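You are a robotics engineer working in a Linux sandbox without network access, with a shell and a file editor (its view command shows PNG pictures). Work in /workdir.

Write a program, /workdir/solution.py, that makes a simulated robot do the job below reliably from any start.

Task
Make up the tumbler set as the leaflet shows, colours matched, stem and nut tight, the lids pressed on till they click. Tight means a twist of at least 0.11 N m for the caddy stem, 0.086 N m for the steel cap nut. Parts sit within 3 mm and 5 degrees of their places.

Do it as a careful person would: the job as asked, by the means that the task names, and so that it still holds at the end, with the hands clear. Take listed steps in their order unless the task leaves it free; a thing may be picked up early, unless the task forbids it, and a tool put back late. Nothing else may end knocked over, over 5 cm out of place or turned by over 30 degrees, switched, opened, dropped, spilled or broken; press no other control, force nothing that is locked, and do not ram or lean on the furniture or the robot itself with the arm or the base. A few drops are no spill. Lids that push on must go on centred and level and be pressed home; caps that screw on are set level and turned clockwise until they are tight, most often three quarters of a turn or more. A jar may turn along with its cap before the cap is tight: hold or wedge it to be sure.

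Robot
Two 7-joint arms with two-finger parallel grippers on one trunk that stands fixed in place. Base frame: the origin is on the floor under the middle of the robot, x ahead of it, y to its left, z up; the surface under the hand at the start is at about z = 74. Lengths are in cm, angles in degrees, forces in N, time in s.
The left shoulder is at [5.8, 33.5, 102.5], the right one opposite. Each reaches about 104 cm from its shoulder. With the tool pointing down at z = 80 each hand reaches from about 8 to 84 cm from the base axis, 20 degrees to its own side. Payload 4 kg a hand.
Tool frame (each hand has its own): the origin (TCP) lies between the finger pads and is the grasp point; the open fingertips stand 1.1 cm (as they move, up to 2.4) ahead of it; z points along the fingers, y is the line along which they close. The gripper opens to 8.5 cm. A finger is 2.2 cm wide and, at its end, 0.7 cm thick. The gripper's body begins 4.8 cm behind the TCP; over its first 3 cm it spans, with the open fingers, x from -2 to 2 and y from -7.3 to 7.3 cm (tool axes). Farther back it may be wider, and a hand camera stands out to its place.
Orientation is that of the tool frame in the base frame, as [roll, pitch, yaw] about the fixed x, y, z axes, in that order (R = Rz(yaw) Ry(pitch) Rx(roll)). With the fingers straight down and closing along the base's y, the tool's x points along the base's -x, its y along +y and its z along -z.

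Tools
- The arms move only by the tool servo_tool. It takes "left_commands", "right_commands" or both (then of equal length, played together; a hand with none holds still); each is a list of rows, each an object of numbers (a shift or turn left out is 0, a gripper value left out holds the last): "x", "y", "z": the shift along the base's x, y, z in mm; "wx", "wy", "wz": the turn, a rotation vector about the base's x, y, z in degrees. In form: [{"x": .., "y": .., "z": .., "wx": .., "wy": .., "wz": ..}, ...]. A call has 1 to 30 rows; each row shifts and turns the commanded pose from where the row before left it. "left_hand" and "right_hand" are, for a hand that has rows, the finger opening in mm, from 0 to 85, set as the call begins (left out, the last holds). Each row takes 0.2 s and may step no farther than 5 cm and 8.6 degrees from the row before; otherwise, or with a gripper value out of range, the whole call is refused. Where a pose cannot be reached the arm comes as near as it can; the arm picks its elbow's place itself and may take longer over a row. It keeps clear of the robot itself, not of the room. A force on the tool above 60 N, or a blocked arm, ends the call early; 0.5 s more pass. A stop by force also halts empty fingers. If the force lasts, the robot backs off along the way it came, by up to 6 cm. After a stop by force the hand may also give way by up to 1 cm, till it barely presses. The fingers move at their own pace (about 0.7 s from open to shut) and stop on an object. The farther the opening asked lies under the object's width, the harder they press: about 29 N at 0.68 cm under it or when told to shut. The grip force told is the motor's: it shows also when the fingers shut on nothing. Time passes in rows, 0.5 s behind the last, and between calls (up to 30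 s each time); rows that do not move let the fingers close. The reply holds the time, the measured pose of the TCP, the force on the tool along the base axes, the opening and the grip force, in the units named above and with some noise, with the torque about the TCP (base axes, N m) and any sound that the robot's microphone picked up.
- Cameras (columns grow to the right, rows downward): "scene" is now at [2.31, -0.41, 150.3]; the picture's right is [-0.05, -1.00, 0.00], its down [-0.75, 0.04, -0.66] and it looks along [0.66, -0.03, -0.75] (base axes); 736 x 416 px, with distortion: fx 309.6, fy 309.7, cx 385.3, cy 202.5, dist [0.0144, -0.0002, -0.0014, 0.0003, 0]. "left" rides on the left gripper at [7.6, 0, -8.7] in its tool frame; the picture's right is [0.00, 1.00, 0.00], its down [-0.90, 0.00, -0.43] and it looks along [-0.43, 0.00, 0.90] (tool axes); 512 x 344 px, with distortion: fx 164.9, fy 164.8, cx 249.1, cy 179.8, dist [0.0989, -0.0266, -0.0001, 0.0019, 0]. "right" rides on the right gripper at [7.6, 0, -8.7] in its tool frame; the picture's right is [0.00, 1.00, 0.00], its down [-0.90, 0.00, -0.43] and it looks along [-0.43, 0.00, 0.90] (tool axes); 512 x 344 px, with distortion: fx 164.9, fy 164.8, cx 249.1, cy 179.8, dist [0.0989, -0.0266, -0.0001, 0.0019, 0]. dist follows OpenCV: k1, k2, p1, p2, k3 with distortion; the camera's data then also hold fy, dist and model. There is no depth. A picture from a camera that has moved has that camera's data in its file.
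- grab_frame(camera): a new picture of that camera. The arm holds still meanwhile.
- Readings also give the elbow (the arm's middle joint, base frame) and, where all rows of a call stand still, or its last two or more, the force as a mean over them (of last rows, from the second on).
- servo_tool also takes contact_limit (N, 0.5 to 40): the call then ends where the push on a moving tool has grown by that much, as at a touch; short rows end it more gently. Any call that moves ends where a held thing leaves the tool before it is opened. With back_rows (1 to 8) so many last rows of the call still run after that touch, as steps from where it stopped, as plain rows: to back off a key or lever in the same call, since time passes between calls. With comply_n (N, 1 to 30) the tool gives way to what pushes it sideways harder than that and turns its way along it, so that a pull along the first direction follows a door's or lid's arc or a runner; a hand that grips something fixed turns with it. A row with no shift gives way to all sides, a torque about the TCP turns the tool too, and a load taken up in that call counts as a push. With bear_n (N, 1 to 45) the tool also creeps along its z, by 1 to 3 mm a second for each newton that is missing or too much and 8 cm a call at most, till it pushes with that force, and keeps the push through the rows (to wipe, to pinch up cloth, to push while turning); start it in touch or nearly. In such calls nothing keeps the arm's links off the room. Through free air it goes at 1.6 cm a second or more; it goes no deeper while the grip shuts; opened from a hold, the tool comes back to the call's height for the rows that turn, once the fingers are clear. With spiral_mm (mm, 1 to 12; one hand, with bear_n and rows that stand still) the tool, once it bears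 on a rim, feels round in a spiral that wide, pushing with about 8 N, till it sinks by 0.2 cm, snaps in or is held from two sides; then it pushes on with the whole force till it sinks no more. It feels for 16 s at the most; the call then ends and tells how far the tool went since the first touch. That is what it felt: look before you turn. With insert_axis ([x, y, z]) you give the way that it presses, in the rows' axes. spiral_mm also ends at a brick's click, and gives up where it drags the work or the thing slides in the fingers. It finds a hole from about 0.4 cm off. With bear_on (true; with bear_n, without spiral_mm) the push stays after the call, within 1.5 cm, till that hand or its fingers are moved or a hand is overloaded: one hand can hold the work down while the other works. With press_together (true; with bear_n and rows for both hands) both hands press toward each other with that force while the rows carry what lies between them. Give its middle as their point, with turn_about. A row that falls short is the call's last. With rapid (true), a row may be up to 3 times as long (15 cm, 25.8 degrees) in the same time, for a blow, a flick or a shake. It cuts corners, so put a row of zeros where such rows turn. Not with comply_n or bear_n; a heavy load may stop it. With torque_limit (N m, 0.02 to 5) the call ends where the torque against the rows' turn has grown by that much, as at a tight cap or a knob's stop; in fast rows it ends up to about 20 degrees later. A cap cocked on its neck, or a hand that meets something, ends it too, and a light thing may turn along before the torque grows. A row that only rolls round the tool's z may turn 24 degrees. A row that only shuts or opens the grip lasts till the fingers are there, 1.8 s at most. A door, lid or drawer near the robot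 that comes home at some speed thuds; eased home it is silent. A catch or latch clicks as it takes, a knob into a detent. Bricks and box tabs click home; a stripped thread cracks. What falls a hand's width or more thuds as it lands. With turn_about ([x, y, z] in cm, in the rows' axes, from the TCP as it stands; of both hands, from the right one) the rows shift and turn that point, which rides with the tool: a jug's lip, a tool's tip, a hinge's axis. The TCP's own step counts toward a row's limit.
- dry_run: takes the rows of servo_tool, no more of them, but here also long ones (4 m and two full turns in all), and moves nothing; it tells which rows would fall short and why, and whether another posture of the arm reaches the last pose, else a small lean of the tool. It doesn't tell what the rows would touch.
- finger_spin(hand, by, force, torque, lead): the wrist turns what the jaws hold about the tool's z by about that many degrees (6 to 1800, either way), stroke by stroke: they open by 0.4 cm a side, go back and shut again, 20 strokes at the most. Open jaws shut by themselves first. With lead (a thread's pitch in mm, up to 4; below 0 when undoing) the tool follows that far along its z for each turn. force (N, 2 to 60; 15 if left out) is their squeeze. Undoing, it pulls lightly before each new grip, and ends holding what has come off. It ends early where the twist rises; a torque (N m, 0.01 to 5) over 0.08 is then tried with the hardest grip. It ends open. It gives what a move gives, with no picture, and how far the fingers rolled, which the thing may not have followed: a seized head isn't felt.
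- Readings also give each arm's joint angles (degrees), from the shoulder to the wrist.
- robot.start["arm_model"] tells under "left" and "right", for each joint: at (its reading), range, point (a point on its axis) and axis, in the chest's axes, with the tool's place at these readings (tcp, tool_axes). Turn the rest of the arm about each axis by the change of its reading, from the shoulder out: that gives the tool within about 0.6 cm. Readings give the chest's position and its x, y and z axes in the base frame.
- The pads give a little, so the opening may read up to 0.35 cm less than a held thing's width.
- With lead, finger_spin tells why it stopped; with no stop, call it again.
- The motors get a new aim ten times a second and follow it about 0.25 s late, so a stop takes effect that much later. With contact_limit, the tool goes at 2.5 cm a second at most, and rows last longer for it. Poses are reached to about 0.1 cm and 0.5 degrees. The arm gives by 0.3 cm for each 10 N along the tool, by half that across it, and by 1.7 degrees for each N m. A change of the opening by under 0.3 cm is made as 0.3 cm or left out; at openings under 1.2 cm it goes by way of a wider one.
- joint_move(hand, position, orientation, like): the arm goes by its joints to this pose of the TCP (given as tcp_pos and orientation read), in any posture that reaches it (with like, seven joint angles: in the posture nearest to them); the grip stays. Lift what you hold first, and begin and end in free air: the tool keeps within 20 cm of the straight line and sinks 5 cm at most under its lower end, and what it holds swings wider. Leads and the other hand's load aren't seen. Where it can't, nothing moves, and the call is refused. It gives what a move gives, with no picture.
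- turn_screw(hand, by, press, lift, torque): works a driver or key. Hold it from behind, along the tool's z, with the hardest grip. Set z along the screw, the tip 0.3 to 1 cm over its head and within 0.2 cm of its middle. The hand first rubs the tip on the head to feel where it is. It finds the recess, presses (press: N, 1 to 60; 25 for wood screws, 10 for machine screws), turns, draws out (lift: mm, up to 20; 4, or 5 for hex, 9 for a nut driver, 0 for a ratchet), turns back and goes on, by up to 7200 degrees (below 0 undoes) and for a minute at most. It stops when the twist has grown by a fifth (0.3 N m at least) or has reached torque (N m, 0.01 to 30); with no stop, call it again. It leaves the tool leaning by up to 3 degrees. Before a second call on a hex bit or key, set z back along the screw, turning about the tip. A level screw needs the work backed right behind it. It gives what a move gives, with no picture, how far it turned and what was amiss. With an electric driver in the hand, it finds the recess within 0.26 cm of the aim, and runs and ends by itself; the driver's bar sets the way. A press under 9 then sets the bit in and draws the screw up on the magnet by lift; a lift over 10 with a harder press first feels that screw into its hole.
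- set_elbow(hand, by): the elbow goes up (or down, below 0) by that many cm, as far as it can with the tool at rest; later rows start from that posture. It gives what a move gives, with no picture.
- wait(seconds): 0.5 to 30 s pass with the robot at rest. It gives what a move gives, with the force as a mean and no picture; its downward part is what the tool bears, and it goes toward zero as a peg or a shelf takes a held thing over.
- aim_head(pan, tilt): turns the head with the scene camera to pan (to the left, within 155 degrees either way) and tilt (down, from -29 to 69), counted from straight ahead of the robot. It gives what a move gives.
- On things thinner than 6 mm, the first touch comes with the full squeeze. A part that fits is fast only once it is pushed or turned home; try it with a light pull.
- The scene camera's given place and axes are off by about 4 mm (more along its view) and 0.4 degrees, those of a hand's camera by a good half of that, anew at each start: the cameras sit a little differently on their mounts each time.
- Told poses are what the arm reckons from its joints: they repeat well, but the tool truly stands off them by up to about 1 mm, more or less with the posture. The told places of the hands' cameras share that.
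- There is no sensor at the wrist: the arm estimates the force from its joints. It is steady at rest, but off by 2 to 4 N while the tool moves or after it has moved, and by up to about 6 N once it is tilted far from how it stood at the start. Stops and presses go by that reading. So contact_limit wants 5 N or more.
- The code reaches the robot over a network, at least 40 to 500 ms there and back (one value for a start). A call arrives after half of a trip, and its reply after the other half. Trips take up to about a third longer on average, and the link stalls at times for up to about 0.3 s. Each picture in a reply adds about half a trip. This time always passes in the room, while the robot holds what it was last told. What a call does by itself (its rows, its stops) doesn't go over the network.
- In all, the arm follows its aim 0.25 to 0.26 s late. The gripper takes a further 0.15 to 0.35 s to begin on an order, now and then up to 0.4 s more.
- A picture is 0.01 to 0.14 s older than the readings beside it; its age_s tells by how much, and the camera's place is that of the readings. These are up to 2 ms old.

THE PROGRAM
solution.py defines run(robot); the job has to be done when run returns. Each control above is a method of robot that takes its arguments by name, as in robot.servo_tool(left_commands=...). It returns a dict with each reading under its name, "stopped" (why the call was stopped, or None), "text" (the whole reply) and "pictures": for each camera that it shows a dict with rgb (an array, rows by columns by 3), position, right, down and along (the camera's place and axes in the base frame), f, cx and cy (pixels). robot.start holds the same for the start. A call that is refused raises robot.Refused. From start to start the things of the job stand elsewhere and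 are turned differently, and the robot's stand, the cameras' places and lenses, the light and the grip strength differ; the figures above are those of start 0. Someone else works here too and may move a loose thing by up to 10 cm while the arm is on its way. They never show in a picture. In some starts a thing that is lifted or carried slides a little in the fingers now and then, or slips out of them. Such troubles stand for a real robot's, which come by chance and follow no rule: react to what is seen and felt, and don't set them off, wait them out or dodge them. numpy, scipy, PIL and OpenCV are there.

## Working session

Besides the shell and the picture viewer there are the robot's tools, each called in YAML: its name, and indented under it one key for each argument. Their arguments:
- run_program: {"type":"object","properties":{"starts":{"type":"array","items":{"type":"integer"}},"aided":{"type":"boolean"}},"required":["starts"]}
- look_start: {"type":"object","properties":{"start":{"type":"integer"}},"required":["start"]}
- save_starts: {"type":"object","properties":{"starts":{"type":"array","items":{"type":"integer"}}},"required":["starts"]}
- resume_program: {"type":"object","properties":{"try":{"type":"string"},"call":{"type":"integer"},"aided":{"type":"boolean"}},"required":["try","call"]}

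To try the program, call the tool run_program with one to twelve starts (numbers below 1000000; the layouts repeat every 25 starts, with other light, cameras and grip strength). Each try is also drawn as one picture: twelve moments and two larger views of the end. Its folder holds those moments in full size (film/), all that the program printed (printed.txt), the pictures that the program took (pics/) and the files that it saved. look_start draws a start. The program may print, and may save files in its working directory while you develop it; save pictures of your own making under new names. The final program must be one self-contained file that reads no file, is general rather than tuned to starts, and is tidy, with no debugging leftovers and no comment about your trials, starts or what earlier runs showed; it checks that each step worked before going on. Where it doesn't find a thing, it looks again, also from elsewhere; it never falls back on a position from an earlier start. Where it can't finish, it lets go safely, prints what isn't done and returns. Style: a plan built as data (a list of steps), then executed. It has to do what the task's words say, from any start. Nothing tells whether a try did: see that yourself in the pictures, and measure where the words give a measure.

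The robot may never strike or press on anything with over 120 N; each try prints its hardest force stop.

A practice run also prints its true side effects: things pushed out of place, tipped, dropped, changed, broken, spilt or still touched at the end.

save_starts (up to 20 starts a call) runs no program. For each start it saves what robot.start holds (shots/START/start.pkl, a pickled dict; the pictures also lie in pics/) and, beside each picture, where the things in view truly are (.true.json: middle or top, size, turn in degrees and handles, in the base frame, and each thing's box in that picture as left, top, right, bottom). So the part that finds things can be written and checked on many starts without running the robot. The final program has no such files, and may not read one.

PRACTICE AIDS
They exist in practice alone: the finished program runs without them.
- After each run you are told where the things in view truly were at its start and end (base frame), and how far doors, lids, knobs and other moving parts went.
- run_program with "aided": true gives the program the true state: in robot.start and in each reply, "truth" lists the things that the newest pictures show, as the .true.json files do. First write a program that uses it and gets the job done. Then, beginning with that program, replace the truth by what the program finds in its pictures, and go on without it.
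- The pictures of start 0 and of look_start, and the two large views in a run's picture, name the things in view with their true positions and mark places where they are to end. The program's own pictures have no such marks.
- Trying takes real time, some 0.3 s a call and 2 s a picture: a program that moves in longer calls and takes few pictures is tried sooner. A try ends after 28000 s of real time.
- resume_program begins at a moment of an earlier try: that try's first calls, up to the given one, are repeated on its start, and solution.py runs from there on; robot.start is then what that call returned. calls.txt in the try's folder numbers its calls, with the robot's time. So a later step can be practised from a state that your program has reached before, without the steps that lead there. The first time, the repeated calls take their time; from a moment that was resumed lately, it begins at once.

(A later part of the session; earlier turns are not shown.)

```bash
cd /workdir; cat src/30_arm.py src/40_room.py
```

```text
# ----------------------------------------------------------------------------------------------
# The arms
# ----------------------------------------------------------------------------------------------

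UPPER_ARM, FOREARM, WRIST_TO_TCP = 42.08, 31.43, 31.0
LONGEST_REACH = 72.6
LEAST_WRIST_BEND, WIDEST_WRIST_BEND, WIDEST_WRIST_TWIST = 18.0, 110.0, 125.0
USUAL_SWIVEL = 45.0
OPEN = 8.5


def lean_of(hold):
    """How far the hand leans from the axis of a part that has this pose in the tool frame."""
    return math.degrees(math.atan2(-hold.axis[0], -hold.axis[2]))


@dataclass
class Stance:
    """A tool pose: the camera lies toward `azimuth`, the hand leans that way by `lean`, and sideways by `bank`."""
    pos: np.ndarray
    azimuth: float
    lean: float
    bank: float = 0.0

    @classmethod
    def of(cls, pose):
        jaws, rise = pose.rot[:, 1], pose.rot[2]
        return cls(pose.pos, *np.degrees(np.arctan2([jaws[0], -rise[0], -jaws[2]], [-jaws[1], -rise[2], flat(jaws)])))

    @classmethod
    def aimed(cls, point, ahead, azimuth, lean):
        """The stance that has a point on its axis, so far ahead of the TCP."""
        return cls(point - ahead * cls(point, azimuth, lean).pose.axis, azimuth, lean)

    @classmethod
    def holding(cls, hold, pose, azimuth):
        """The stance that puts a held part's foot on a pose, with its axis as nearly so as level jaws can."""
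        stance = cls(pose.pos, azimuth, wrap(lean_of(hold) + pose.tilt_toward(azimuth)))
        return stance.shifted(-stance.pose.rot @ hold.pos)

    @property
    def pose(self):
        angles = np.radians([self.azimuth, self.lean, self.bank])
        (cos_a, cos_l, cos_b), (sin_a, sin_l, sin_b) = np.cos(angles), np.sin(angles)
        out, side = np.array([cos_a, sin_a, 0.0]), np.array([sin_a, -cos_a, 0.0])
        up, jaws = UP * cos_b + side * sin_b, side * cos_b - UP * sin_b
        return Pose(self.pos, np.array([out * cos_l - up * sin_l, jaws, -out * sin_l - up * cos_l]).T)

    @property
    def values(self):
        return np.r_[self.pos, self.azimuth, self.lean, self.bank]

    def shifted(self, by):
        return replace(self, pos=self.pos + by)

    def raised(self, by):
        return self.shifted(UP * by)

    def line_to(self, other, stride):
        """Stances along the straight way to another, no more than `stride` and 8 degrees apart."""
        start, change = self.values, other.values - self.values
        count = math.ceil(max(np.linalg.norm(change[:3]) / stride, np.linalg.norm(change[3:]) / min(8, 4 * stride), 1))
        return [Stance(row[:3], *row[3:]) for row in np.linspace(start, start + change, count + 1)[1:]]


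class Chain:
    """The kinematics of one arm."""

    def __init__(self, start, side):
        model, chest = start["arm_model"][side], np.array(start["chest position"], float)
        self.rest, self.limits = np.array(model["at"], float), np.array(model["range"], float)
        self.points, self.axes = np.array(model["point"]) + chest, unit(np.array(model["axis"], float))
        self.tool = Pose(np.array(model["tcp"]) + chest, np.array(model["tool_axes"], float).T)
        self.shoulder = self.points[1]
        self.outward = 1.0 if side == "left" else -1.0

    def forward(self, joints):
        """The tool's pose and the elbow's place at these joint angles, and how the tool moves with each joint."""
        link, points, axes = Pose(np.zeros(3)), [], []
        for point, axis, rot in zip(self.points, self.axes, turn(self.axes * (joints - self.rest)[:, None])):
            points.append(link.place(point))
            axes.append(link.rot @ axis)
            link = link @ Pose(point - rot @ point, rot)
        tool = link @ self.tool
        return tool, points[3], np.vstack([np.cross(axes, tool.pos - np.array(points)).T / 100, np.transpose(axes)])

    def follow(self, joints, stances):
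        """How many of the stances the arm gets through before a joint nears its end or the elbow strays."""
        lowest, highest = np.minimum(self.limits[:, 0] + 4, joints), np.maximum(self.limits[:, 1] - 4, joints)
        if joints[5] > 0:
            lowest[5] = min(joints[5], LEAST_WRIST_BEND - 6)
        for count, stance in enumerate(stances):
            goal = stance.pose
            for _ in range(5):
                tool, elbow, rates = self.forward(joints)
                miss = np.r_[(goal.pos - tool.pos) / 100, Rotation.from_matrix(goal.rot @ tool.rot.T).as_rotvec()]
                change = np.degrees(rates.T @ np.linalg.solve(rates @ rates.T + 1e-6 * np.eye(6), miss))
                joints = joints + change * min(1.0, 8 / max(abs(change).max(), 1e-9))
                if abs(change).max() < 2:
                    break
            strayed = count > 8 and np.linalg.norm(elbow - self.posture(goal)[0]) > 14
            if strayed or abs(change).max() > 4 or np.any(joints < lowest - 0.5) or np.any(joints > highest + 0.5):
                return count
        return len(stances)

    def posture(self, pose):
        """Where the elbow and the wrist are at a tool pose, with the elbow swung outward as usual."""
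        wrist = pose.pos - WRIST_TO_TCP * pose.axis
        span, line = np.linalg.norm(wrist - self.shoulder), unit(wrist - self.shoulder)
        along = (span ** 2 + UPPER_ARM ** 2 - FOREARM ** 2) / (2 * span)
        across = turn(-line * self.outward * USUAL_SWIVEL) @ unit(UP - line * line[2])
        return self.shoulder + along * line + math.sqrt(max(UPPER_ARM ** 2 - along ** 2, 0)) * across, wrist

    def ease(self, stance):
        """How far a stance lies within the arm's reach and the wrist's bend and twist, in cm; below zero it is out."""
        pose = stance.pose
        elbow, wrist = self.posture(pose)
        forearm, span = unit(wrist - elbow), np.linalg.norm(wrist - self.shoulder)
        bend = angle_between(forearm, pose.axis)
        twist = angle_between(*(line - forearm * (line @ forearm) for line in (self.shoulder - elbow, pose.axis)))
        return min(LONGEST_REACH - span, span - 32, (WIDEST_WRIST_BEND - bend) / 2,
                   (bend - LEAST_WRIST_BEND) / 2, (WIDEST_WRIST_TWIST - twist) / 2)

    def roll(self, stance):
        """The angle of the last joint at a stance."""
        pose = stance.pose
        elbow, wrist = self.posture(pose)
        hinge = np.cross(wrist - elbow, pose.axis) @ pose.rot
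        return math.degrees(math.atan2(-self.outward * hinge[0], -hinge[1]))


@dataclass
class Hand:
    """A gripper at an opening; `load` is the part that it holds, and `hold` that part's pose in the tool frame."""
    chain: Chain
    width: float
    load: Part = None
    hold: Pose = None


class Link:
    """The robot's controls, with its newest readings."""

    def __init__(self, robot):
        self.robot, self.readings = robot, dict(robot.start)

    def call(self, control, **arguments):
        try:
            reply = getattr(self.robot, control)(**arguments)
        except self.robot.Refused as refusal:
            raise Trouble(f"{control} was refused: {refusal}") from None
        self.readings.update(reply)
        return reply

    def picture(self, camera):
        return self.call("grab_frame", camera=camera)["pictures"][camera]


class Arm:
    """One arm with its gripper and camera."""

    def __init__(self, link, side):
        self.link, self.side = link, side
        self.chain = Chain(link.robot.start, side)
        self.aim = self.pose
        self.seat = self.pose.inverse() @ View(link.robot.start["pictures"][side]).told
        self.mount = self.balance = self.load = self.hold = self.held_width = None

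    def read(self, name):
        return np.array(self.link.readings[f"{self.side}_{name}"], float)

    @property
    def pose(self):
        return Pose(self.read("tcp_pos"), Rotation.from_euler("xyz", self.read("orientation"), degrees=True).as_matrix())

    @property
    def stance(self):
        return Stance.of(self.pose)

    @property
    def width(self):
        return float(self.read("width"))

    @property
    def hand(self):
        return Hand(self.chain, self.width, self.load, self.hold)

    @property
    def flipped(self):
        """Whether the shoulder or the wrist is bent the other way round, where its joints soon come to their ends."""
        return self.read("joint angles")[[1, 5]].min() < 0

    def near_turn(self, stance):
        """The stance, with its azimuth counted the short way round from the present one."""
        now = Stance.of(self.aim).azimuth
        return replace(stance, azimuth=now + wrap(stance.azimuth - now))

    def servo(self, rows, **options):
        """Send rows to the arm, and notice if what it holds has left the fingers."""
        reply = self.link.call("servo_tool", **{f"{self.side}_commands": rows}, **options)
        if reply["stopped"] or "bear_n" in options:
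            self.aim = self.pose
        if self.load and ("left the tool" in reply["text"] or self.width < self.held_width - 0.7):
            part, self.load = self.load, None
            part.pose = self.pose @ self.hold
            part.lose()
            raise Trouble(f"the {part.name} slipped out of the fingers")
        return reply

    def play(self, stances, **options):
        """Send the tool through the stances, one row each; returns the last reply."""
        stances = Stance.of(self.aim).line_to(self.near_turn(stances[0]), 4.0) + stances[1:]
        for first in range(0, len(stances), 30):
            rows = []
            for stance in stances[first:first + 30]:
                goal = stance.pose
                twist = Rotation.from_matrix(goal.rot @ self.aim.rot.T).as_rotvec(degrees=True)
                values = np.round(np.r_[10 * (goal.pos - self.aim.pos), twist], 4)
                rows.append(dict(zip(("x", "y", "z", "wx", "wy", "wz"), values.tolist())))
                self.aim = goal
            reply = self.servo(rows, **options)
            if reply["stopped"] or np.linalg.norm(self.pose.pos - self.aim.pos) > 1.5:
                self.aim = self.pose
                break
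        return reply

    def sweep(self, corners):
        """Go through free air from corner to corner, putting the elbow back in its place whenever it strays."""
        stances = [stance for first, second in zip(corners, corners[1:])
                   for stance in first.line_to(second, 2.5 if self.load else 3.5) + [second]]
        while stances:
            self.tidy_elbow()
            count = min(max(self.chain.follow(self.read("joint angles"), stances), 2), len(stances))
            stopped = self.play(stances[:count])["stopped"]
            if stopped or np.linalg.norm(self.pose.pos - stances[count - 1].pos) > 1.5:
                raise Trouble(f"the {self.side} hand did not get through: {stopped or 'out of reach'}")
            stances = stances[count:]
        self.tidy_elbow()

    def glide(self, goal, stride=2.0, **options):
        """Move straight to a stance."""
        return self.play(Stance.of(self.aim).line_to(self.near_turn(goal), stride), **options)

    def stay(self, rows, **options):
        """Rows that stand still."""
        return self.servo([{"x": 0.0}] * rows, **options)

    def spin(self, by, **options):
        """Turn the tool about the upright through its TCP; above zero is anticlockwise from above."""
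        count = math.ceil(abs(by) / 8)
        for first in range(0, count, 30):
            if self.servo([{"wz": float(by / count)}] * min(30, count - first), **options)["stopped"]:
                break
        self.aim = self.pose

    def rise(self, by):
        """Go straight up, also after a press, which leaves the arm's own aim lower than the tool."""
        goal = Stance.of(self.aim).raised(by)
        self.glide(goal, 0.8)
        self.aim = self.pose
        if self.aim.pos[2] < goal.pos[2] - 0.3:
            self.glide(goal, 0.8)

    def settle(self, goal, within=0.06):
        """Come to rest on a stance in free air, as exactly as the joints allow."""
        for _ in range(3):
            goal = self.near_turn(goal)
            self.play(Stance.of(self.aim).line_to(goal, 1.5) + [goal] * 3)
            if np.linalg.norm(self.pose.pos - goal.pos) < within:
                return
            self.aim = self.pose
        if np.linalg.norm(self.pose.pos - goal.pos) > 0.5:
            raise Trouble(f"the {self.side} hand does not get to its place")

    def jaws(self, width):
        """Set the opening and wait for the fingers."""
        for _ in range(2):
            if not self.stay(1, **{f"{self.side}_hand": float(np.clip(10 * width, 0, 85))})["stopped"]:
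                break

    def swing_to(self, stance, joints):
        """Go by the joints to a stance, in the posture nearest to the given one."""
        orientation = Rotation.from_matrix(stance.pose.rot).as_euler("xyz", degrees=True)
        self.link.call("joint_move", hand=self.side, position=stance.pos.tolist(), orientation=orientation.tolist(),
                       like=[float(angle) for angle in joints])
        self.aim = self.pose

    def tidy_elbow(self):
        rise = self.chain.posture(self.pose)[0][2] - self.read("elbow")[2]
        if abs(rise) > 3.0:
            self.link.call("set_elbow", hand=self.side, by=float(rise))
            self.aim = self.pose

    def look(self):
        view = View(self.link.picture(self.side), self.mount, balance=self.balance)
        view.hand = (view.told @ self.seat.inverse(), self.width)
        if self.load:
            self.load.pose = view.hand[0] @ self.hold
        return view


# ----------------------------------------------------------------------------------------------
# Keeping clear of things
# ----------------------------------------------------------------------------------------------

LEAFLET = grid([LEAFLET_FRONT], np.arange(-24.0, 22, 2), np.arange(2.0, 36, 2)) @ [[1, 0, 0], [0, 1, 0], [0.3, 0, 1]] + UP * TABLE
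WIDE_BERTH = 1.8
STANCE_METRIC = np.array([1, 1, 1, 0.12, 0.25, 0.25])


class Room:
    """What a hand has to keep clear of: points on the things that stand about, and the surfaces under them."""

    def __init__(self, things, trays, caddy):
        self.things, self.trays, self.caddy = things, trays, caddy
        rims = [tray.place(square_outline(TRAY_HALF, 0.8)) for tray in trays]
        self.points = np.concatenate([thing.skin() for thing in things] + rims + [LEAFLET])

    def floor(self, places):
        heights = floor_at(places, self.trays)
        if self.caddy.pose:
            local = self.caddy.pose.local(places)
            heights[abs(local[:, :2]).max(axis=1) < CADDY_HALF + 0.3] = CADDY_TOP
            heights[flat(abs(local) - WELLS[0]) < WELL_RADIUS - 0.3] = CADDY_TOP - WELL_DEPTH
        return heights

    def hand_gap(self, stance, width):
        """How far the hand is from the nearest thing (3 at most), and how high above the surface under it."""
        pose, boxes = stance.pose, hand_boxes(width)
        points = pose.local(self.points)
        points = points[np.all((points > boxes.min(axis=(0, 1)) - 3) & (points < boxes.max(axis=(0, 1)) + 3), axis=1)]
        outside = np.maximum(np.maximum(boxes[:, 0] - points[:, None], points[:, None] - boxes[:, 1]), 0)
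        corners = pose.place(hand_corners(width))
        return np.linalg.norm(outside, axis=2).min(initial=3.0), np.min(corners[:, 2] - self.floor(corners))

    def part_gap(self, part):
        """How far a part is from the nearest thing or surface."""
        points = part.pose.local(self.points)
        gaps = [np.hypot(np.maximum(flat(points) - radius, 0),
                         np.maximum(abs(points[:, 2] - (top + bottom) / 2) - (top - bottom) / 2, 0)).min()
                for radius, bottom, top in part.shape.sections]
        rims = np.concatenate(part.hulls(0))
        return min(*gaps, np.min(rims[:, 2] - self.floor(rims)))

    def admits(self, part, views):
        """Whether a part can be where it was measured: over the table, not sunk into it, and largely in view."""
        keel = np.array([part.pose.place(UP * z) - UP * radius * flat(part.pose.axis)
                         for radius, *ends in part.shape.sections for z in np.linspace(*ends, 8)])
        shown = np.concatenate([view.shows(part.skin(), self.things) for view in views])
        return (TABLE_FRONT - 2 < part.middle[0] < LEAFLET_FRONT + 1 and np.min(keel[:, 2] - self.floor(keel)) > -0.55
                and shown.mean() > 0.35)

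    def gap(self, hand, stance):
        """How far a hand, with what it holds, would be from everything."""
        gaps = self.hand_gap(stance, hand.width)
        return min(*gaps, self.part_gap(replace(hand.load, pose=stance.pose @ hand.hold)) if hand.load else 3.0)

    def in_sight(self, points, eye):
        """The share of the points that nothing hides from the eye."""
        return 1 - np.mean(np.any([thing.blocks(thing.pose.local(points), thing.pose.local(eye), 0.0)
                                   for thing in self.things], axis=0))

    def route(self, hand, start, goal):
        """The corners of a free way between two stances, or None.

        An empty hand likes to travel high; a loaded one keeps low and over the table, where a fall does least harm.
        """
        chain = hand.chain
        swing = chain.outward * (chain.roll(start) - chain.roll(goal))
        ends = (start, replace(goal, azimuth=start.azimuth + swing + wrap(goal.azimuth - start.azimuth - swing)))
        gaps = [self.gap(hand, end) for end in ends]
        least_ease = min(0.0, chain.ease(start) - 0.1)
        nearest = min(TABLE_FRONT + 3.5, start.pos[0] - 0.5, goal.pos[0] - 0.5) if hand.load else 35.0

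        def free(stance):
            apart = [np.linalg.norm((stance.values - end.values) * STANCE_METRIC) for end in ends]
            berth = min(WIDE_BERTH, *(gap - 0.2 + 0.08 * way for gap, way in zip(gaps, apart)))
            return (stance.pos[0] > nearest and chain.ease(stance) > least_ease
                    and (abs(chain.roll(stance)) < 168 or apart[0] < 1.5) and self.gap(hand, stance) > berth)

        def burden(stance):
            strain = 1 + 0.2 * max(2 - chain.ease(stance), 0)
            if hand.load:
                return strain + 0.04 * (stance.pos[2] - TABLE) + 0.15 * max(TABLE_FRONT + 9 - stance.pos[0], 0)
            return strain + 0.15 * max(92 - stance.pos[2], 0)

        def passable(first, second):
            return all(map(free, middle_first(stances[first].line_to(stances[second], 1.2))))

        for count, spread in ((250, 8), (900, 14)):
            stances = list(ends) + [stance for stance in waypoints(*ends, count, spread) if free(stance)]
            places = np.array([stance.values for stance in stances]) * STANCE_METRIC
            burdens = np.array([burden(stance) for stance in stances])
            lengths = np.linalg.norm(places - places[:, None], axis=2)
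            order = cheapest_way(lengths * (burdens + burdens[:, None]) / 2 + 2, passable)
            if order:
                return [stances[index] for index in order]
        return None


def waypoints(start, goal, count, spread):
    """Stances that a way may pass: straight above its ends, and scattered about and above the line between them."""
    random = np.random.default_rng(0)
    shares = np.clip(random.uniform(-0.4, 1.4, (count, 1)) + random.normal(0, 0.25, (count, 2)), 0, 1)
    values = start.values + shares[:, [0, 0, 0, 1, 1, 1]] * (goal.values - start.values)
    scatter = random.normal(size=(count, 6)) * [1, 0.7, 1.6, 2, 0, 0] * random.uniform(1, spread, (count, 1))
    scatter[:, 2] = abs(scatter[:, 2])
    values[:, 4:] *= random.choice([1, 1, 0.5, 0], (count, 1))
    return [end.raised(rise) for end in (start, goal) for rise in (2, 4, 7, 10, 14, 19)] + [
        Stance(row[:3], *row[3:]) for row in values + scatter]


def middle_first(items):
    """The items in an order that samples the whole list early."""
    return [items[index - 1] for index in sorted(range(1, len(items) + 1), key=lambda index: -(index & -index))]


def cheapest_way(costs, passable):
    """A cheap chain of points from point 0 to point 1 whose links are passable, or None."""
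    passable = cache(passable)
    near = costs <= np.sort(costs, axis=1)[:, :14].max(axis=1)
    near[:2] = True
    links = np.where(near | near.T, costs, np.inf)
    while True:
        total, before = dijkstra(links, indices=1, return_predecessors=True)
        if not np.isfinite(total[0]):
            return None
        order = [0]
        while order[-1] != 1:
            order.append(int(before[order[-1]]))
        blocked = next((link for link in zip(order, order[1:]) if not passable(*link)), None)
        if blocked is None:
            break
        links[blocked] = links[blocked[::-1]] = np.inf
    for index in range(len(order) - 2, 0, -1):
        first, middle, last = order[index - 1:index + 2]
        if costs[first, last] < costs[first, middle] + costs[middle, last] and passable(first, last):
            del order[index]
    return order
```

```bash
cd /workdir; cat src/50_bench.py; sed -n 1,330p src/60_job.py
```

```text
# ----------------------------------------------------------------------------------------------
# What is known of the table
# ----------------------------------------------------------------------------------------------

class Bench:
    """The caddy, the trays and the parts, where they were last seen; a part that is not found has no pose."""

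    def __init__(self):
        self.caddy, self.trays = Caddy(None), {}
        self.parts = [Part(kind, colour) for kind in ("tumbler", "boot", "lid") for colour in COLOURS]
        self.parts += [Part("stem", "wood"), Part("grip", "brown")] + [Part("holder", "wood") for _ in COLOURS]
        self.parts += [Part("straw", "steel") for _ in COLOURS] + [Part("nut", "steel"), Part("pin", "steel")]

    def of_kind(self, kind):
        return [part for part in self.parts if part.kind == kind]

    def part(self, kind, colour=None):
        return next(part for part in self.of_kind(kind) if colour in (None, part.colour))

    def things(self, *but):
        return [thing for thing in [self.caddy] + self.parts if thing.pose is not None and thing not in but]

    def loose(self, *but):
        """The parts that stand or lie about."""
        return self.things(self.caddy, *self.caddy.parts, *but)

    def lost(self):
        return [part for part in self.parts if part.pose is None and part.last_seen is not None]

    def coloured(self):
        """Everything that accounts for some colour in a picture."""
        rims = [Band("wood", tray.place(square_outline(TRAY_HALF, 0.8)), TRAY_RIM - TABLE) for tray in self.trays.values()]
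        return self.things() + self.caddy.bands + rims

    def room(self, *but):
        return Room(self.things(*but), list(self.trays.values()), self.caddy)

    def fill_stands(self):
        """As the kit comes, a straw stands in each holder and the stem on a pin."""
        for straw, holder in zip(self.of_kind("straw"), self.of_kind("holder")):
            straw.pose = holder.pose
        self.part("pin").pose = self.part("stem").pose

    def search(self, view):
        """Look anywhere in a view for the coloured parts that have not been seen yet."""
        unseen = [part for part in self.parts if part.pose is None and part.last_seen is None and part.colour in TINTS]
        spot_all(view, unseen, list(self.trays.values()), self.things())

    def glinting(self, view):
        """The pose in which the nut seems to stand, or None."""
        pose, score = spot(view, self.part("nut"), list(self.trays.values()), self.things())
        return pose if score > 0.8 else None

    def patches(self, view, part):
        """The places that have much of the part's colour to spare, those near where it was last seen first."""
        places = grid(*WORK_AREA, [TRAY_RIM])
        chart = from_above(view, colour_chart(view, part, self.coloured()), TRAY_RIM + 0.5)
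        amount = cv2.GaussianBlur(chart, (0, 0), 1.0 + part.shape.radius).ravel()
        amount *= (places[:, 0] < LEAFLET_FRONT) & (abs(places[:, 1] - self.caddy.pose.pos[1]) < TABLE_HALF - 5)
        if part.last_seen is not None:
            amount *= 1 - flat(places - part.last_seen) / 80
        while amount.max() > 0.25:
            place = places[amount.argmax()]
            amount[flat(places - place) < 3 + part.shape.height / 2] = 0
            yield place

    def likely_places(self, view, part):
        """Where a lost part may be, to judge by a view. The nut may only glint; the stem does not show on the caddy."""
        places = list(islice(self.patches(view, part), 2))
        if part.kind == "nut":
            pose = self.glinting(view)
            places = places[:1] + ([pose.pos + UP * 0.8] if pose else []) + places[1:]
        return places + [self.caddy.pose.pos] * (part.kind == "stem")

    def measure_fallen(self, views, part, place, guess):
        """The best fit of a part that lies in any way near a place."""
        room, middle = self.room(), UP * part.shape.height / 2
        if part.kind == "nut":
            places = grid(steps(2.1, 0.15), steps(2.1, 0.15), [0]) + place
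            return measure_nut(views, part, np.c_[places[:, :2], room.floor(places)], room.things)
        poses = poses_by_colour(views, part, self.coloured(), place) + [guess]
        if part.kind == "stem" and flat(place - self.caddy.pose.pos) < CADDY_HALF:
            poses += poses_by_edges([view.without(self.caddy.bands[-1:]) for view in views], part, self.caddy.pose.pos)
        fit = measure_anyhow(views, part, poses, room.things)
        return at_rest(views, part, fit, room.floor(fit.pose.place([middle]))[0], room.things)

    def spot_near(self, view, part, within):
        """Where a standing part shows best near its place, how well, and the other things that count in the view."""
        others = [thing for thing in self.things(part) if flat(thing.pose.pos - part.pose.pos) > 1.0]
        return *spot(view, part, list(self.trays.values()), others, part.pose.pos, within), others

    def sighted(self, view, part, within=1.2, needed=0.55):
        """How well the outline of a standing part fits near its place, where it is then put; 0 if it does not show."""
        pose, score, others = self.spot_near(view, part, within)
        if not score > needed:
            return 0.0
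        fit = measure([view], part, pose, others=others, search=0.6)
        part.pose = fit.pose if fit.good else pose
        return max(fit.support, 0.01)

    def note_moves(self, view, *but):
        """Follow any coloured part that a view shows to have left its place; one near by that has gone is lost."""
        for part in self.loose(*but):
            if part.colour in TINTS and part.kind != "holder" and not part.studied:
                score = self.spot_near(view, part, 1.2)[1]
                if score < 0.2 and not self.sighted(view, part, 11.0, 0.8):
                    LOG("gone?", part.name, round(score, 2), round(flat(part.pose.pos - view.eye)), low=True)
                    if part.colour in COLOURS and flat(part.pose.pos - view.eye) < 20:
                        part.lose()

    def caddy_sighted(self, view):
        """Whether the caddy, with what is fitted to it, shows at or near its place; if so it is measured anew."""
        caddy, others = self.caddy, self.loose()
        for shift, step, swing in ((0.3, 0.1, 2), (1.8, 0.2, 24)):
            near = steps(shift, step)
            changes = grid(near, near, [0], [0], [0], steps(swing, 2))
            fit = measure([view], caddy, best_match([view], caddy, caddy.pose, changes, others=others)[0], LYING_FLAT, others)
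            LOG("caddy", len(caddy.parts), fit.pose.pos - caddy.pose.pos, round(fit.pose.yaw, 1), round(fit.support, 2), fit.points, low=fit.support < 0.7)
            caddy.missed = not (fit.support > (0.6 if len(caddy.parts) > 3 else 0.75) and fit.points > 40)
            if not caddy.missed:
                caddy.move_to(fit.pose)
                break
        return not caddy.missed

    def knocked_out(self, view, part):
        """Whether a fitted part's colour is gone from its seat while the caddy is in its place; if so it is lost."""
        share = colour_share(view, part, self.things(part))
        LOG("base", part.name, round(share, 2), low=not share > 0.6)
        if not share < 0.3:
            return False
        pose = part.pose
        self.caddy.parts.remove(part)
        part.lose()
        if self.caddy_sighted(view):
            return True
        part.pose = pose
        self.caddy.parts.append(part)
        return False


# ----------------------------------------------------------------------------------------------
# How the parts are handled
# ----------------------------------------------------------------------------------------------

@dataclass(frozen=True)
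class Fitting:
    """How a kind of part is held and where it goes.

    The jaws take it by `diameter`, which may `give`, between the heights `lowest` and `top`, with one of the `leans`.
    When fitted, its foot is `seat` above the caddy's top, having gone `depth` into or over the part of the kind
    `base`. Until it is screwed or pressed home, it stands `proud` of its seat.
    """
    diameter: float
    lowest: float
    top: float
    leans: tuple
    seat: float
    depth: float
    base: str = None
    proud: float = 0.0
    give: float = 0.0

    def hold_at(self, height, bite, lean):
        """The part's pose in the tool frame when the fingertips go `bite` past a height on its axis."""
        return Stance.aimed(UP * height, tip_reach(self.diameter) - bite, 0, lean).pose.inverse()

    def hold(self, lean):
        """The usual hold at a lean."""
        tips = self.lowest + 1.1 * abs(math.sin(math.radians(lean)))
        bite = min(1.5, (self.top - tips) / 2 / math.cos(math.radians(lean)))
        return self.hold_at(tips + bite * math.cos(math.radians(lean)), bite, lean)

    def odd_holds(self, part):
        """For each lean all round, the holds that get enough of the part between the pads, as (worth, hold)."""
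        ends = [z for radius, *ends in part.shape.sections if radius > 0.85 * part.shape.radius for z in ends]
        bottom, top, tip = min(ends), max(ends), tip_reach(self.diameter)
        core, skin = UP * np.arange(bottom + 0.05, top, 0.1)[:, None], replace(part, pose=Pose(np.zeros(3))).skin()
        heights = (bottom + top) / 2 + steps(1, 0.33) if top - bottom < 3 else np.arange(top - 2, bottom + 3, -2.5)
        for lean in steps(180 if part.pose.tilt > 110 else 110, 10):
            holds = []
            for height, bite in grid(heights, BITES):
                hold = self.hold_at(height, bite, lean)
                along, _, ahead = hold.place(core).T
                pinched = (abs(along) < 1.0) & (ahead < tip - 0.15) & (ahead > tip - 3)
                if (pinched.sum() > 3 and hold.place(skin)[:, 2].min() > -4.3
                        and any(clears(part, hold, sign * part.pose.tilt) for sign in (1, -1))):
                    firm = min(0.1 * pinched.sum(), 1.6) + 0.6 * min(tip - ahead[pinched].mean(), 1.3)
                    holds.append((firm - 0.3 * abs(along[pinched].mean()) - abs(lean) / 60 - height / 30, hold))
            yield sorted(holds, key=lambda entry: -entry[0])


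FITTINGS = {
    "stem": Fitting(1.8, 11.7, 15.0, (0, 8, 15, 25), -0.1, 1.2, proud=0.5),
    "grip": Fitting(4.4, 0.3, 1.8, (0, 10, 20), 14.9, 2.9, "stem"),
    "nut": Fitting(1.94, 0.4, 1.3, (0,), 16.7, 1.1, "stem", proud=0.6),
    "boot": Fitting(5.0, 1.2, 2.6, (12, 18, 24), -1.0, 1.0, give=1.6),
    "tumbler": Fitting(4.2, 6.5, 9.5, (10, 18, 26, 0), -0.6, 2.2, "boot"),
    "lid": Fitting(4.4, 0.65, 1.7, (0, 8, 15, 22), 8.2, 0.7, "tumbler", proud=0.1),
    "straw": Fitting(1.2, 11.0, 14.2, (20, 10, 30, 0, -10, 40, 50), -0.1, 10.0, "lid"),
}
BITES = (1.3, 0.9, 0.45, 0.2, -0.1, -0.35)
SIDES = ("foot", "side", "head")
THREADS = {"stem": (0.125, 1330), "nut": (0.1, 2030)}  # pitch, and the degrees for which the thread surely runs free
SCREW_PRESS = 8.0
STROKE, LONG_STEP, SHORT_STEP = 270.0, 90.0, 16.0
CUP_PRESSES, LID_PRESSES = (12, 20), (20, 30, 38, 45)
PRESSING_WIDTH = 1.3
MISSES = ((0, 0), (0, 0), (-0.15, 0), (0.15, 0), (0, 0.15), (0, -0.15), (-0.33, 0), (0.33, 0))  # along and across the pads
SLACK, TIGHT_SLACK = 1.8, 1.0
LIFT = 4.0
HOVER = 1.5
CLEAR_HEIGHT = 90.0
ELBOW_ROOM = 14.0
PARKED = (42.0, 52.0, 104.0)
PARKED_JOINTS = (-75, 34, -79, 89, 33, 84, 130)
USUAL_ROLL = 130.0
WORKING_X = 58.0
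CALIBRATION_VIEWS = ((12, 0, 5), (5, 0, 30), (7, 55, 10), (7, 110, 0))


def reaches(room, arm, stances, width, rise, target, roll=USUAL_ROLL):
    """Those of the stances to which a hand can come down by `rise`, as (merit, stance), the best first.

    A good one has room round the hand and within its reach, shows the target to the camera, and is near the `roll`.
    """
    found = []
    for stance in stances:
        if abs(stance.lean) > 85 or abs(stance.bank) > 31:
            continue
        ease = min(arm.chain.ease(stance), arm.chain.ease(stance.raised(rise + 1)))
        if ease > 0 and abs(arm.chain.roll(stance)) < 162:
            gaps = np.array([room.hand_gap(stance.raised(height), width) for height in np.linspace(0, rise, 4)])
            gap, above_floor = gaps.min(axis=0)
            if gap > 0.3 and above_floor > 0.12:
                sight = room.in_sight(target + 2 * ring(8), stance.raised(rise).pose.place(arm.seat.pos))
                strain = abs(arm.chain.roll(stance) - roll) / 700 + abs(stance.bank) / 30
                found.append((min(gap, 1.6) + 0.15 * min(ease, 4) + sight - strain, stance))
    return sorted(found, key=lambda entry: -entry[0])


def opening(part):
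    """How wide the jaws come for a part: narrowly if it has been studied, since it may lie close to something."""
    return FITTINGS[part.kind].diameter + (TIGHT_SLACK if part.studied else SLACK)


def clears(part, hold, tilt):
    """Whether the hand stays off a level surface on which the held part rests at a tilt."""
    stance = Stance.holding(hold, part.shape.resting(np.zeros(3), 0, tilt), 0)
    return abs(stance.lean) < 75 and stance.pose.place(hand_corners(FITTINGS[part.kind].diameter))[:, 2].min() > 0.08


def landing_tilts(part, hold, side):
    """The tilts from which a held part drops onto its foot, side or head, chosen to spare the hand a steep lean.

    A slender part is set down squarely, and on its foot only if the camera sees its length.
    """
    lean, middle, slender = abs(lean_of(hold)), part.shape.height / 2, part.shape.slender
    tipping = max(math.degrees(math.atan2(radius, middle - bottom))
                  for radius, bottom, _ in part.shape.sections if bottom < middle)
    if side == "foot" and slender:
        tilts = [0.0] if lean_of(hold) > -25 else []
    elif side == "foot":
        tilts = sorted({np.clip(lean - 32, 0, share * tipping) for share in (0.45, 0.85)})
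    elif side == "side":
        tilts = [90.0 if slender else np.clip(lean - 50, 75, 105)] if lean > (35 if slender else 65) else []
    else:
        tilts = [180.0] if lean > 145 else []
    return [-math.copysign(tilt, lean_of(hold)) for tilt in tilts]


class Job:
    def __init__(self, robot):
        self.link = Link(robot)
        self.arms = [Arm(self.link, side) for side in ("left", "right")]
        self.bench = Bench()

    # -- moving about

    def way(self, arm, choices, rise):
        """The corners of a free way to `rise` above the first of the stances that a hand can get to, or None."""
        room, goals = self.bench.room(arm.load), [stance.raised(rise) for stance in choices]
        goals = [goal for goal in goals
                 if arm.chain.ease(goal) > 0 and abs(arm.chain.roll(goal)) < 166 and room.gap(arm.hand, goal) > 0.05]
        return next(filter(None, (room.route(arm.hand, Stance.of(arm.aim), goal) for goal in goals[:4])), None)

    def go(self, arm, choices, rise=0.0):
        """Take a hand to `rise` above the first of the stances that it can get to; returns that stance."""
        for other in self.arms:
            if other is not arm or other.flipped and not other.load:
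                self.park(other)
        corners = self.way(arm, choices, rise)
        LOG("route", arm.side, corners and [c.values.round().astype(int).tolist() for c in corners])
        if corners is None:
            raise Trouble(f"the {arm.side} hand finds no free way")
        arm.sweep(corners)
        arm.settle(corners[-1], within=0.3)
        return arm.near_turn(corners[-1].raised(-rise))

    def park(self, arm):
        """Take a hand aside, out of the other's way and the scene camera's view, and into its usual posture."""
        def follow_route(goal):
            corners = self.bench.room(arm.load).route(arm.hand, Stance.of(arm.aim), goal)
            if corners:
                arm.sweep(corners)

        parked = Stance(np.array(PARKED) * [1, arm.chain.outward, 1], 180 + 45 * arm.chain.outward, 0)
        if arm.flipped and arm.pose.pos[2] < 99:
            follow_route(replace(arm.stance, pos=np.r_[arm.pose.pos[:2] - [3, 0], PARKED[2]], lean=0, bank=0))
        elif not arm.flipped and np.linalg.norm(arm.pose.pos - parked.pos) > 3:
            follow_route(parked)
        if arm.flipped or np.linalg.norm(arm.pose.pos - parked.pos) > 3:
            if arm.pose.pos[2] < 99:
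                raise Trouble(f"the {arm.side} hand finds no way aside")
            arm.swing_to(parked, PARKED_JOINTS)

    def set_jaws(self, arm, widths, stance):
        """Set an empty hand to the first of some openings for which there is room, both here and at a stance."""
        room = self.bench.room()
        for width in widths:
            if all(min(room.hand_gap(at, width)) > 0.25 for at in (arm.stance, stance)):
                return arm.jaws(width)

    def nearest_arm(self, place):
        return min(self.arms, key=lambda arm: flat(arm.pose.pos - place))

    def arm_for(self, place):
        """The arm that holds something, else the one on whose side a place is."""
        return min(self.arms, key=lambda arm: (not arm.load, flat(arm.chain.shoulder - place)))

    # -- looking over the table

    def scene_view(self):
        for arm in self.arms:
            self.park(arm)
        return View(self.link.picture("scene"))

    def survey(self):
        """Take in the whole table from the head."""
        bench = self.bench = Bench()
        view = self.scene_view()
        caddy = find_caddy(view)
        if caddy is None:
            raise Trouble("the caddy is not to be seen")
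        bench.caddy.pose = caddy.pose
        bench.caddy.colours = ring_colours(view, bench.caddy)
        for arm in self.arms:
            tray = find_tray(view, bench.caddy, arm.chain.outward)
            if tray:
                bench.trays[arm.side] = tray
        bench.search(view)
        bench.fill_stands()

    def calibrate(self, arm):
        """Find how the hand's camera sits on its mount, from several views of the caddy's rings."""
        caddy, views = self.bench.caddy, []
        inward = unit((arm.chain.shoulder - caddy.pose.pos) * [1, 1, 0])
        for height, swing, lean in CALIBRATION_VIEWS:
            self.go(arm, [Stance(caddy.pose.pos + back * inward + UP * height, 180 + arm.chain.outward * swing, lean)
                          for back in (2, 5, 8, 11)])
            views.append(arm.look())
        fit = measure_mount(views, caddy)
        LOG("calibrate", arm.side, fit.pose.pos - caddy.pose.pos, round(fit.support, 2))
        if fit.support < 0.8:
            raise Trouble("the caddy's rings are not where they were seen")
        arm.mount, arm.balance = views[0].told.inverse() @ views[0].pose, views[0].balance
        return Pose(np.r_[fit.pose.pos[:2], CADDY_TOP], turn(UP * fit.pose.yaw))

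    def look_down(self, arm, y):
        """A view of the table from high above a place along it."""
        self.go(arm, [Stance(np.array([x, y + aside * arm.chain.outward, 100.0]), 180 + 15 * arm.chain.outward, 12)
                      for aside, x in grid([0, 8, 16], [63, 58, 53])])
        return arm.look()

    def look_over(self, arm):
        """Look down on an arm's side of the table and place what stands there."""
        bench = self.bench
        tray = bench.trays.get(arm.side)
        middle = tray.pos[1] if tray else bench.caddy.pose.pos[1] + 28 * arm.chain.outward
        view = self.look_down(arm, middle)
        tray = find_tray(view, bench.caddy, arm.chain.outward)
        if tray:
            bench.trays[arm.side] = tray
        for part in bench.loose():
            if part.kind not in ("straw", "pin") and not part.studied and abs(part.pose.pos[1] - middle) < 30:
                bench.sighted(view, part, 1.8)
        bench.note_moves(view)
        bench.search(view)
        return view

    def get_bearings(self):
        """Find the kit, calibrate the hand cameras on it, and draw the caddy near."""
        left, right = self.arms
        self.survey()
        bench, pose = self.bench, self.calibrate(right)
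        shift = pose.pos - bench.caddy.pose.pos
        for part in bench.loose():
            part.pose = part.pose.shifted(shift)
        bench.trays = {side: tray.shifted(shift) for side, tray in bench.trays.items()}
        bench.caddy.pose = pose
        view = self.look_over(right)
        bench.fill_stands()
        bench.part("nut").pose = bench.glinting(view)
        self.draw_caddy_near(right)
        self.calibrate(left)
        self.look_over(left)
        LOG("missing", [part.name for part in bench.parts if part.pose is None])

    def check_caddy(self, arm):
        view = arm.look()
        if not self.bench.caddy_sighted(view):
            raise Trouble("the caddy is not where it was")
        return view

    def draw_caddy_near(self, arm):
        """Pinch the wood between the near wells and slide the caddy to where the hands reach over it upright."""
        caddy = self.bench.caddy

        def pinch():
            return Stance.aimed(caddy.pose.place([-4.4, 0, -0.7]), tip_reach(4.1), 180 + caddy.pose.yaw, lean)

        if caddy.pose.pos[0] < WORKING_X + 1.5:
            return
        lean = 20 if caddy.parts else 0
        arm.jaws(5.3)
        self.go(arm, [pinch()], LIFT)
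        self.check_caddy(arm)
        stance, shift = pinch(), np.array([WORKING_X - caddy.pose.pos[0], 0, 0])
        arm.settle(stance.raised(1.5), 0.15)
        arm.glide(stance, 0.5, contact_limit=8)
        arm.jaws(3.3)
        arm.glide(stance.shifted(shift), 0.8)
        arm.jaws(5.3)
        caddy.move_to(caddy.pose.shifted(shift))
        arm.settle(stance.shifted(shift).raised(5), 0.3)
        self.check_caddy(arm)

    # -- finding what has gone from its place

    def lookouts(self, part):
        """Views of the table: from above where a part was last seen or the caddy, over each side, and from the head."""
        place = self.bench.caddy.pose.pos if part.last_seen is None else part.last_seen
        yield self.look_down(self.arm_for(place), place[1])
        for arm in self.arms:
            yield self.look_over(arm)
        yield self.scene_view()

    def viewpoints(self, arm, place, azimuth, height):
        """Easy stances, about so high above a place, from which a hand sees it from about an azimuth; the best first.

        The lower the hand, the more it leans, so as to see things from the side.
        """
        stances = [Stance.aimed(place, (height + more) / math.cos(math.radians(lean)), azimuth + swing, lean)
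                   for more, swing, lean in grid([0, 5, 10], steps(30, 15), steps(30, 15))]
        stances = [stance for stance in stances if arm.chain.ease(stance) > 1.5 and abs(arm.chain.roll(stance)) < 145]
        found = reaches(self.bench.room(), arm, stances, OPEN, 0, place)
        found.sort(key=lambda entry: entry[1].pos[2] / 15 + abs(entry[1].lean - (15 if height > 7 else 30)) / 80 - entry[0])
        return [stance for _, stance in found]

    def look_round(self, place, height):
        """The arm that best gets round a place, and its views from up to three sides."""
        def sides_for(arm):
            sides = (self.viewpoints(arm, place, 180 + side * arm.chain.outward, height) for side in (0, 120, -120))
            return list(filter(None, sides))

        arm, sides = max(((arm, sides_for(arm)) for arm in self.arms),
                         key=lambda entry: len(entry[1]) - flat(entry[0].chain.shoulder - place) / 200)
        views = []
        for choices in sides:
```

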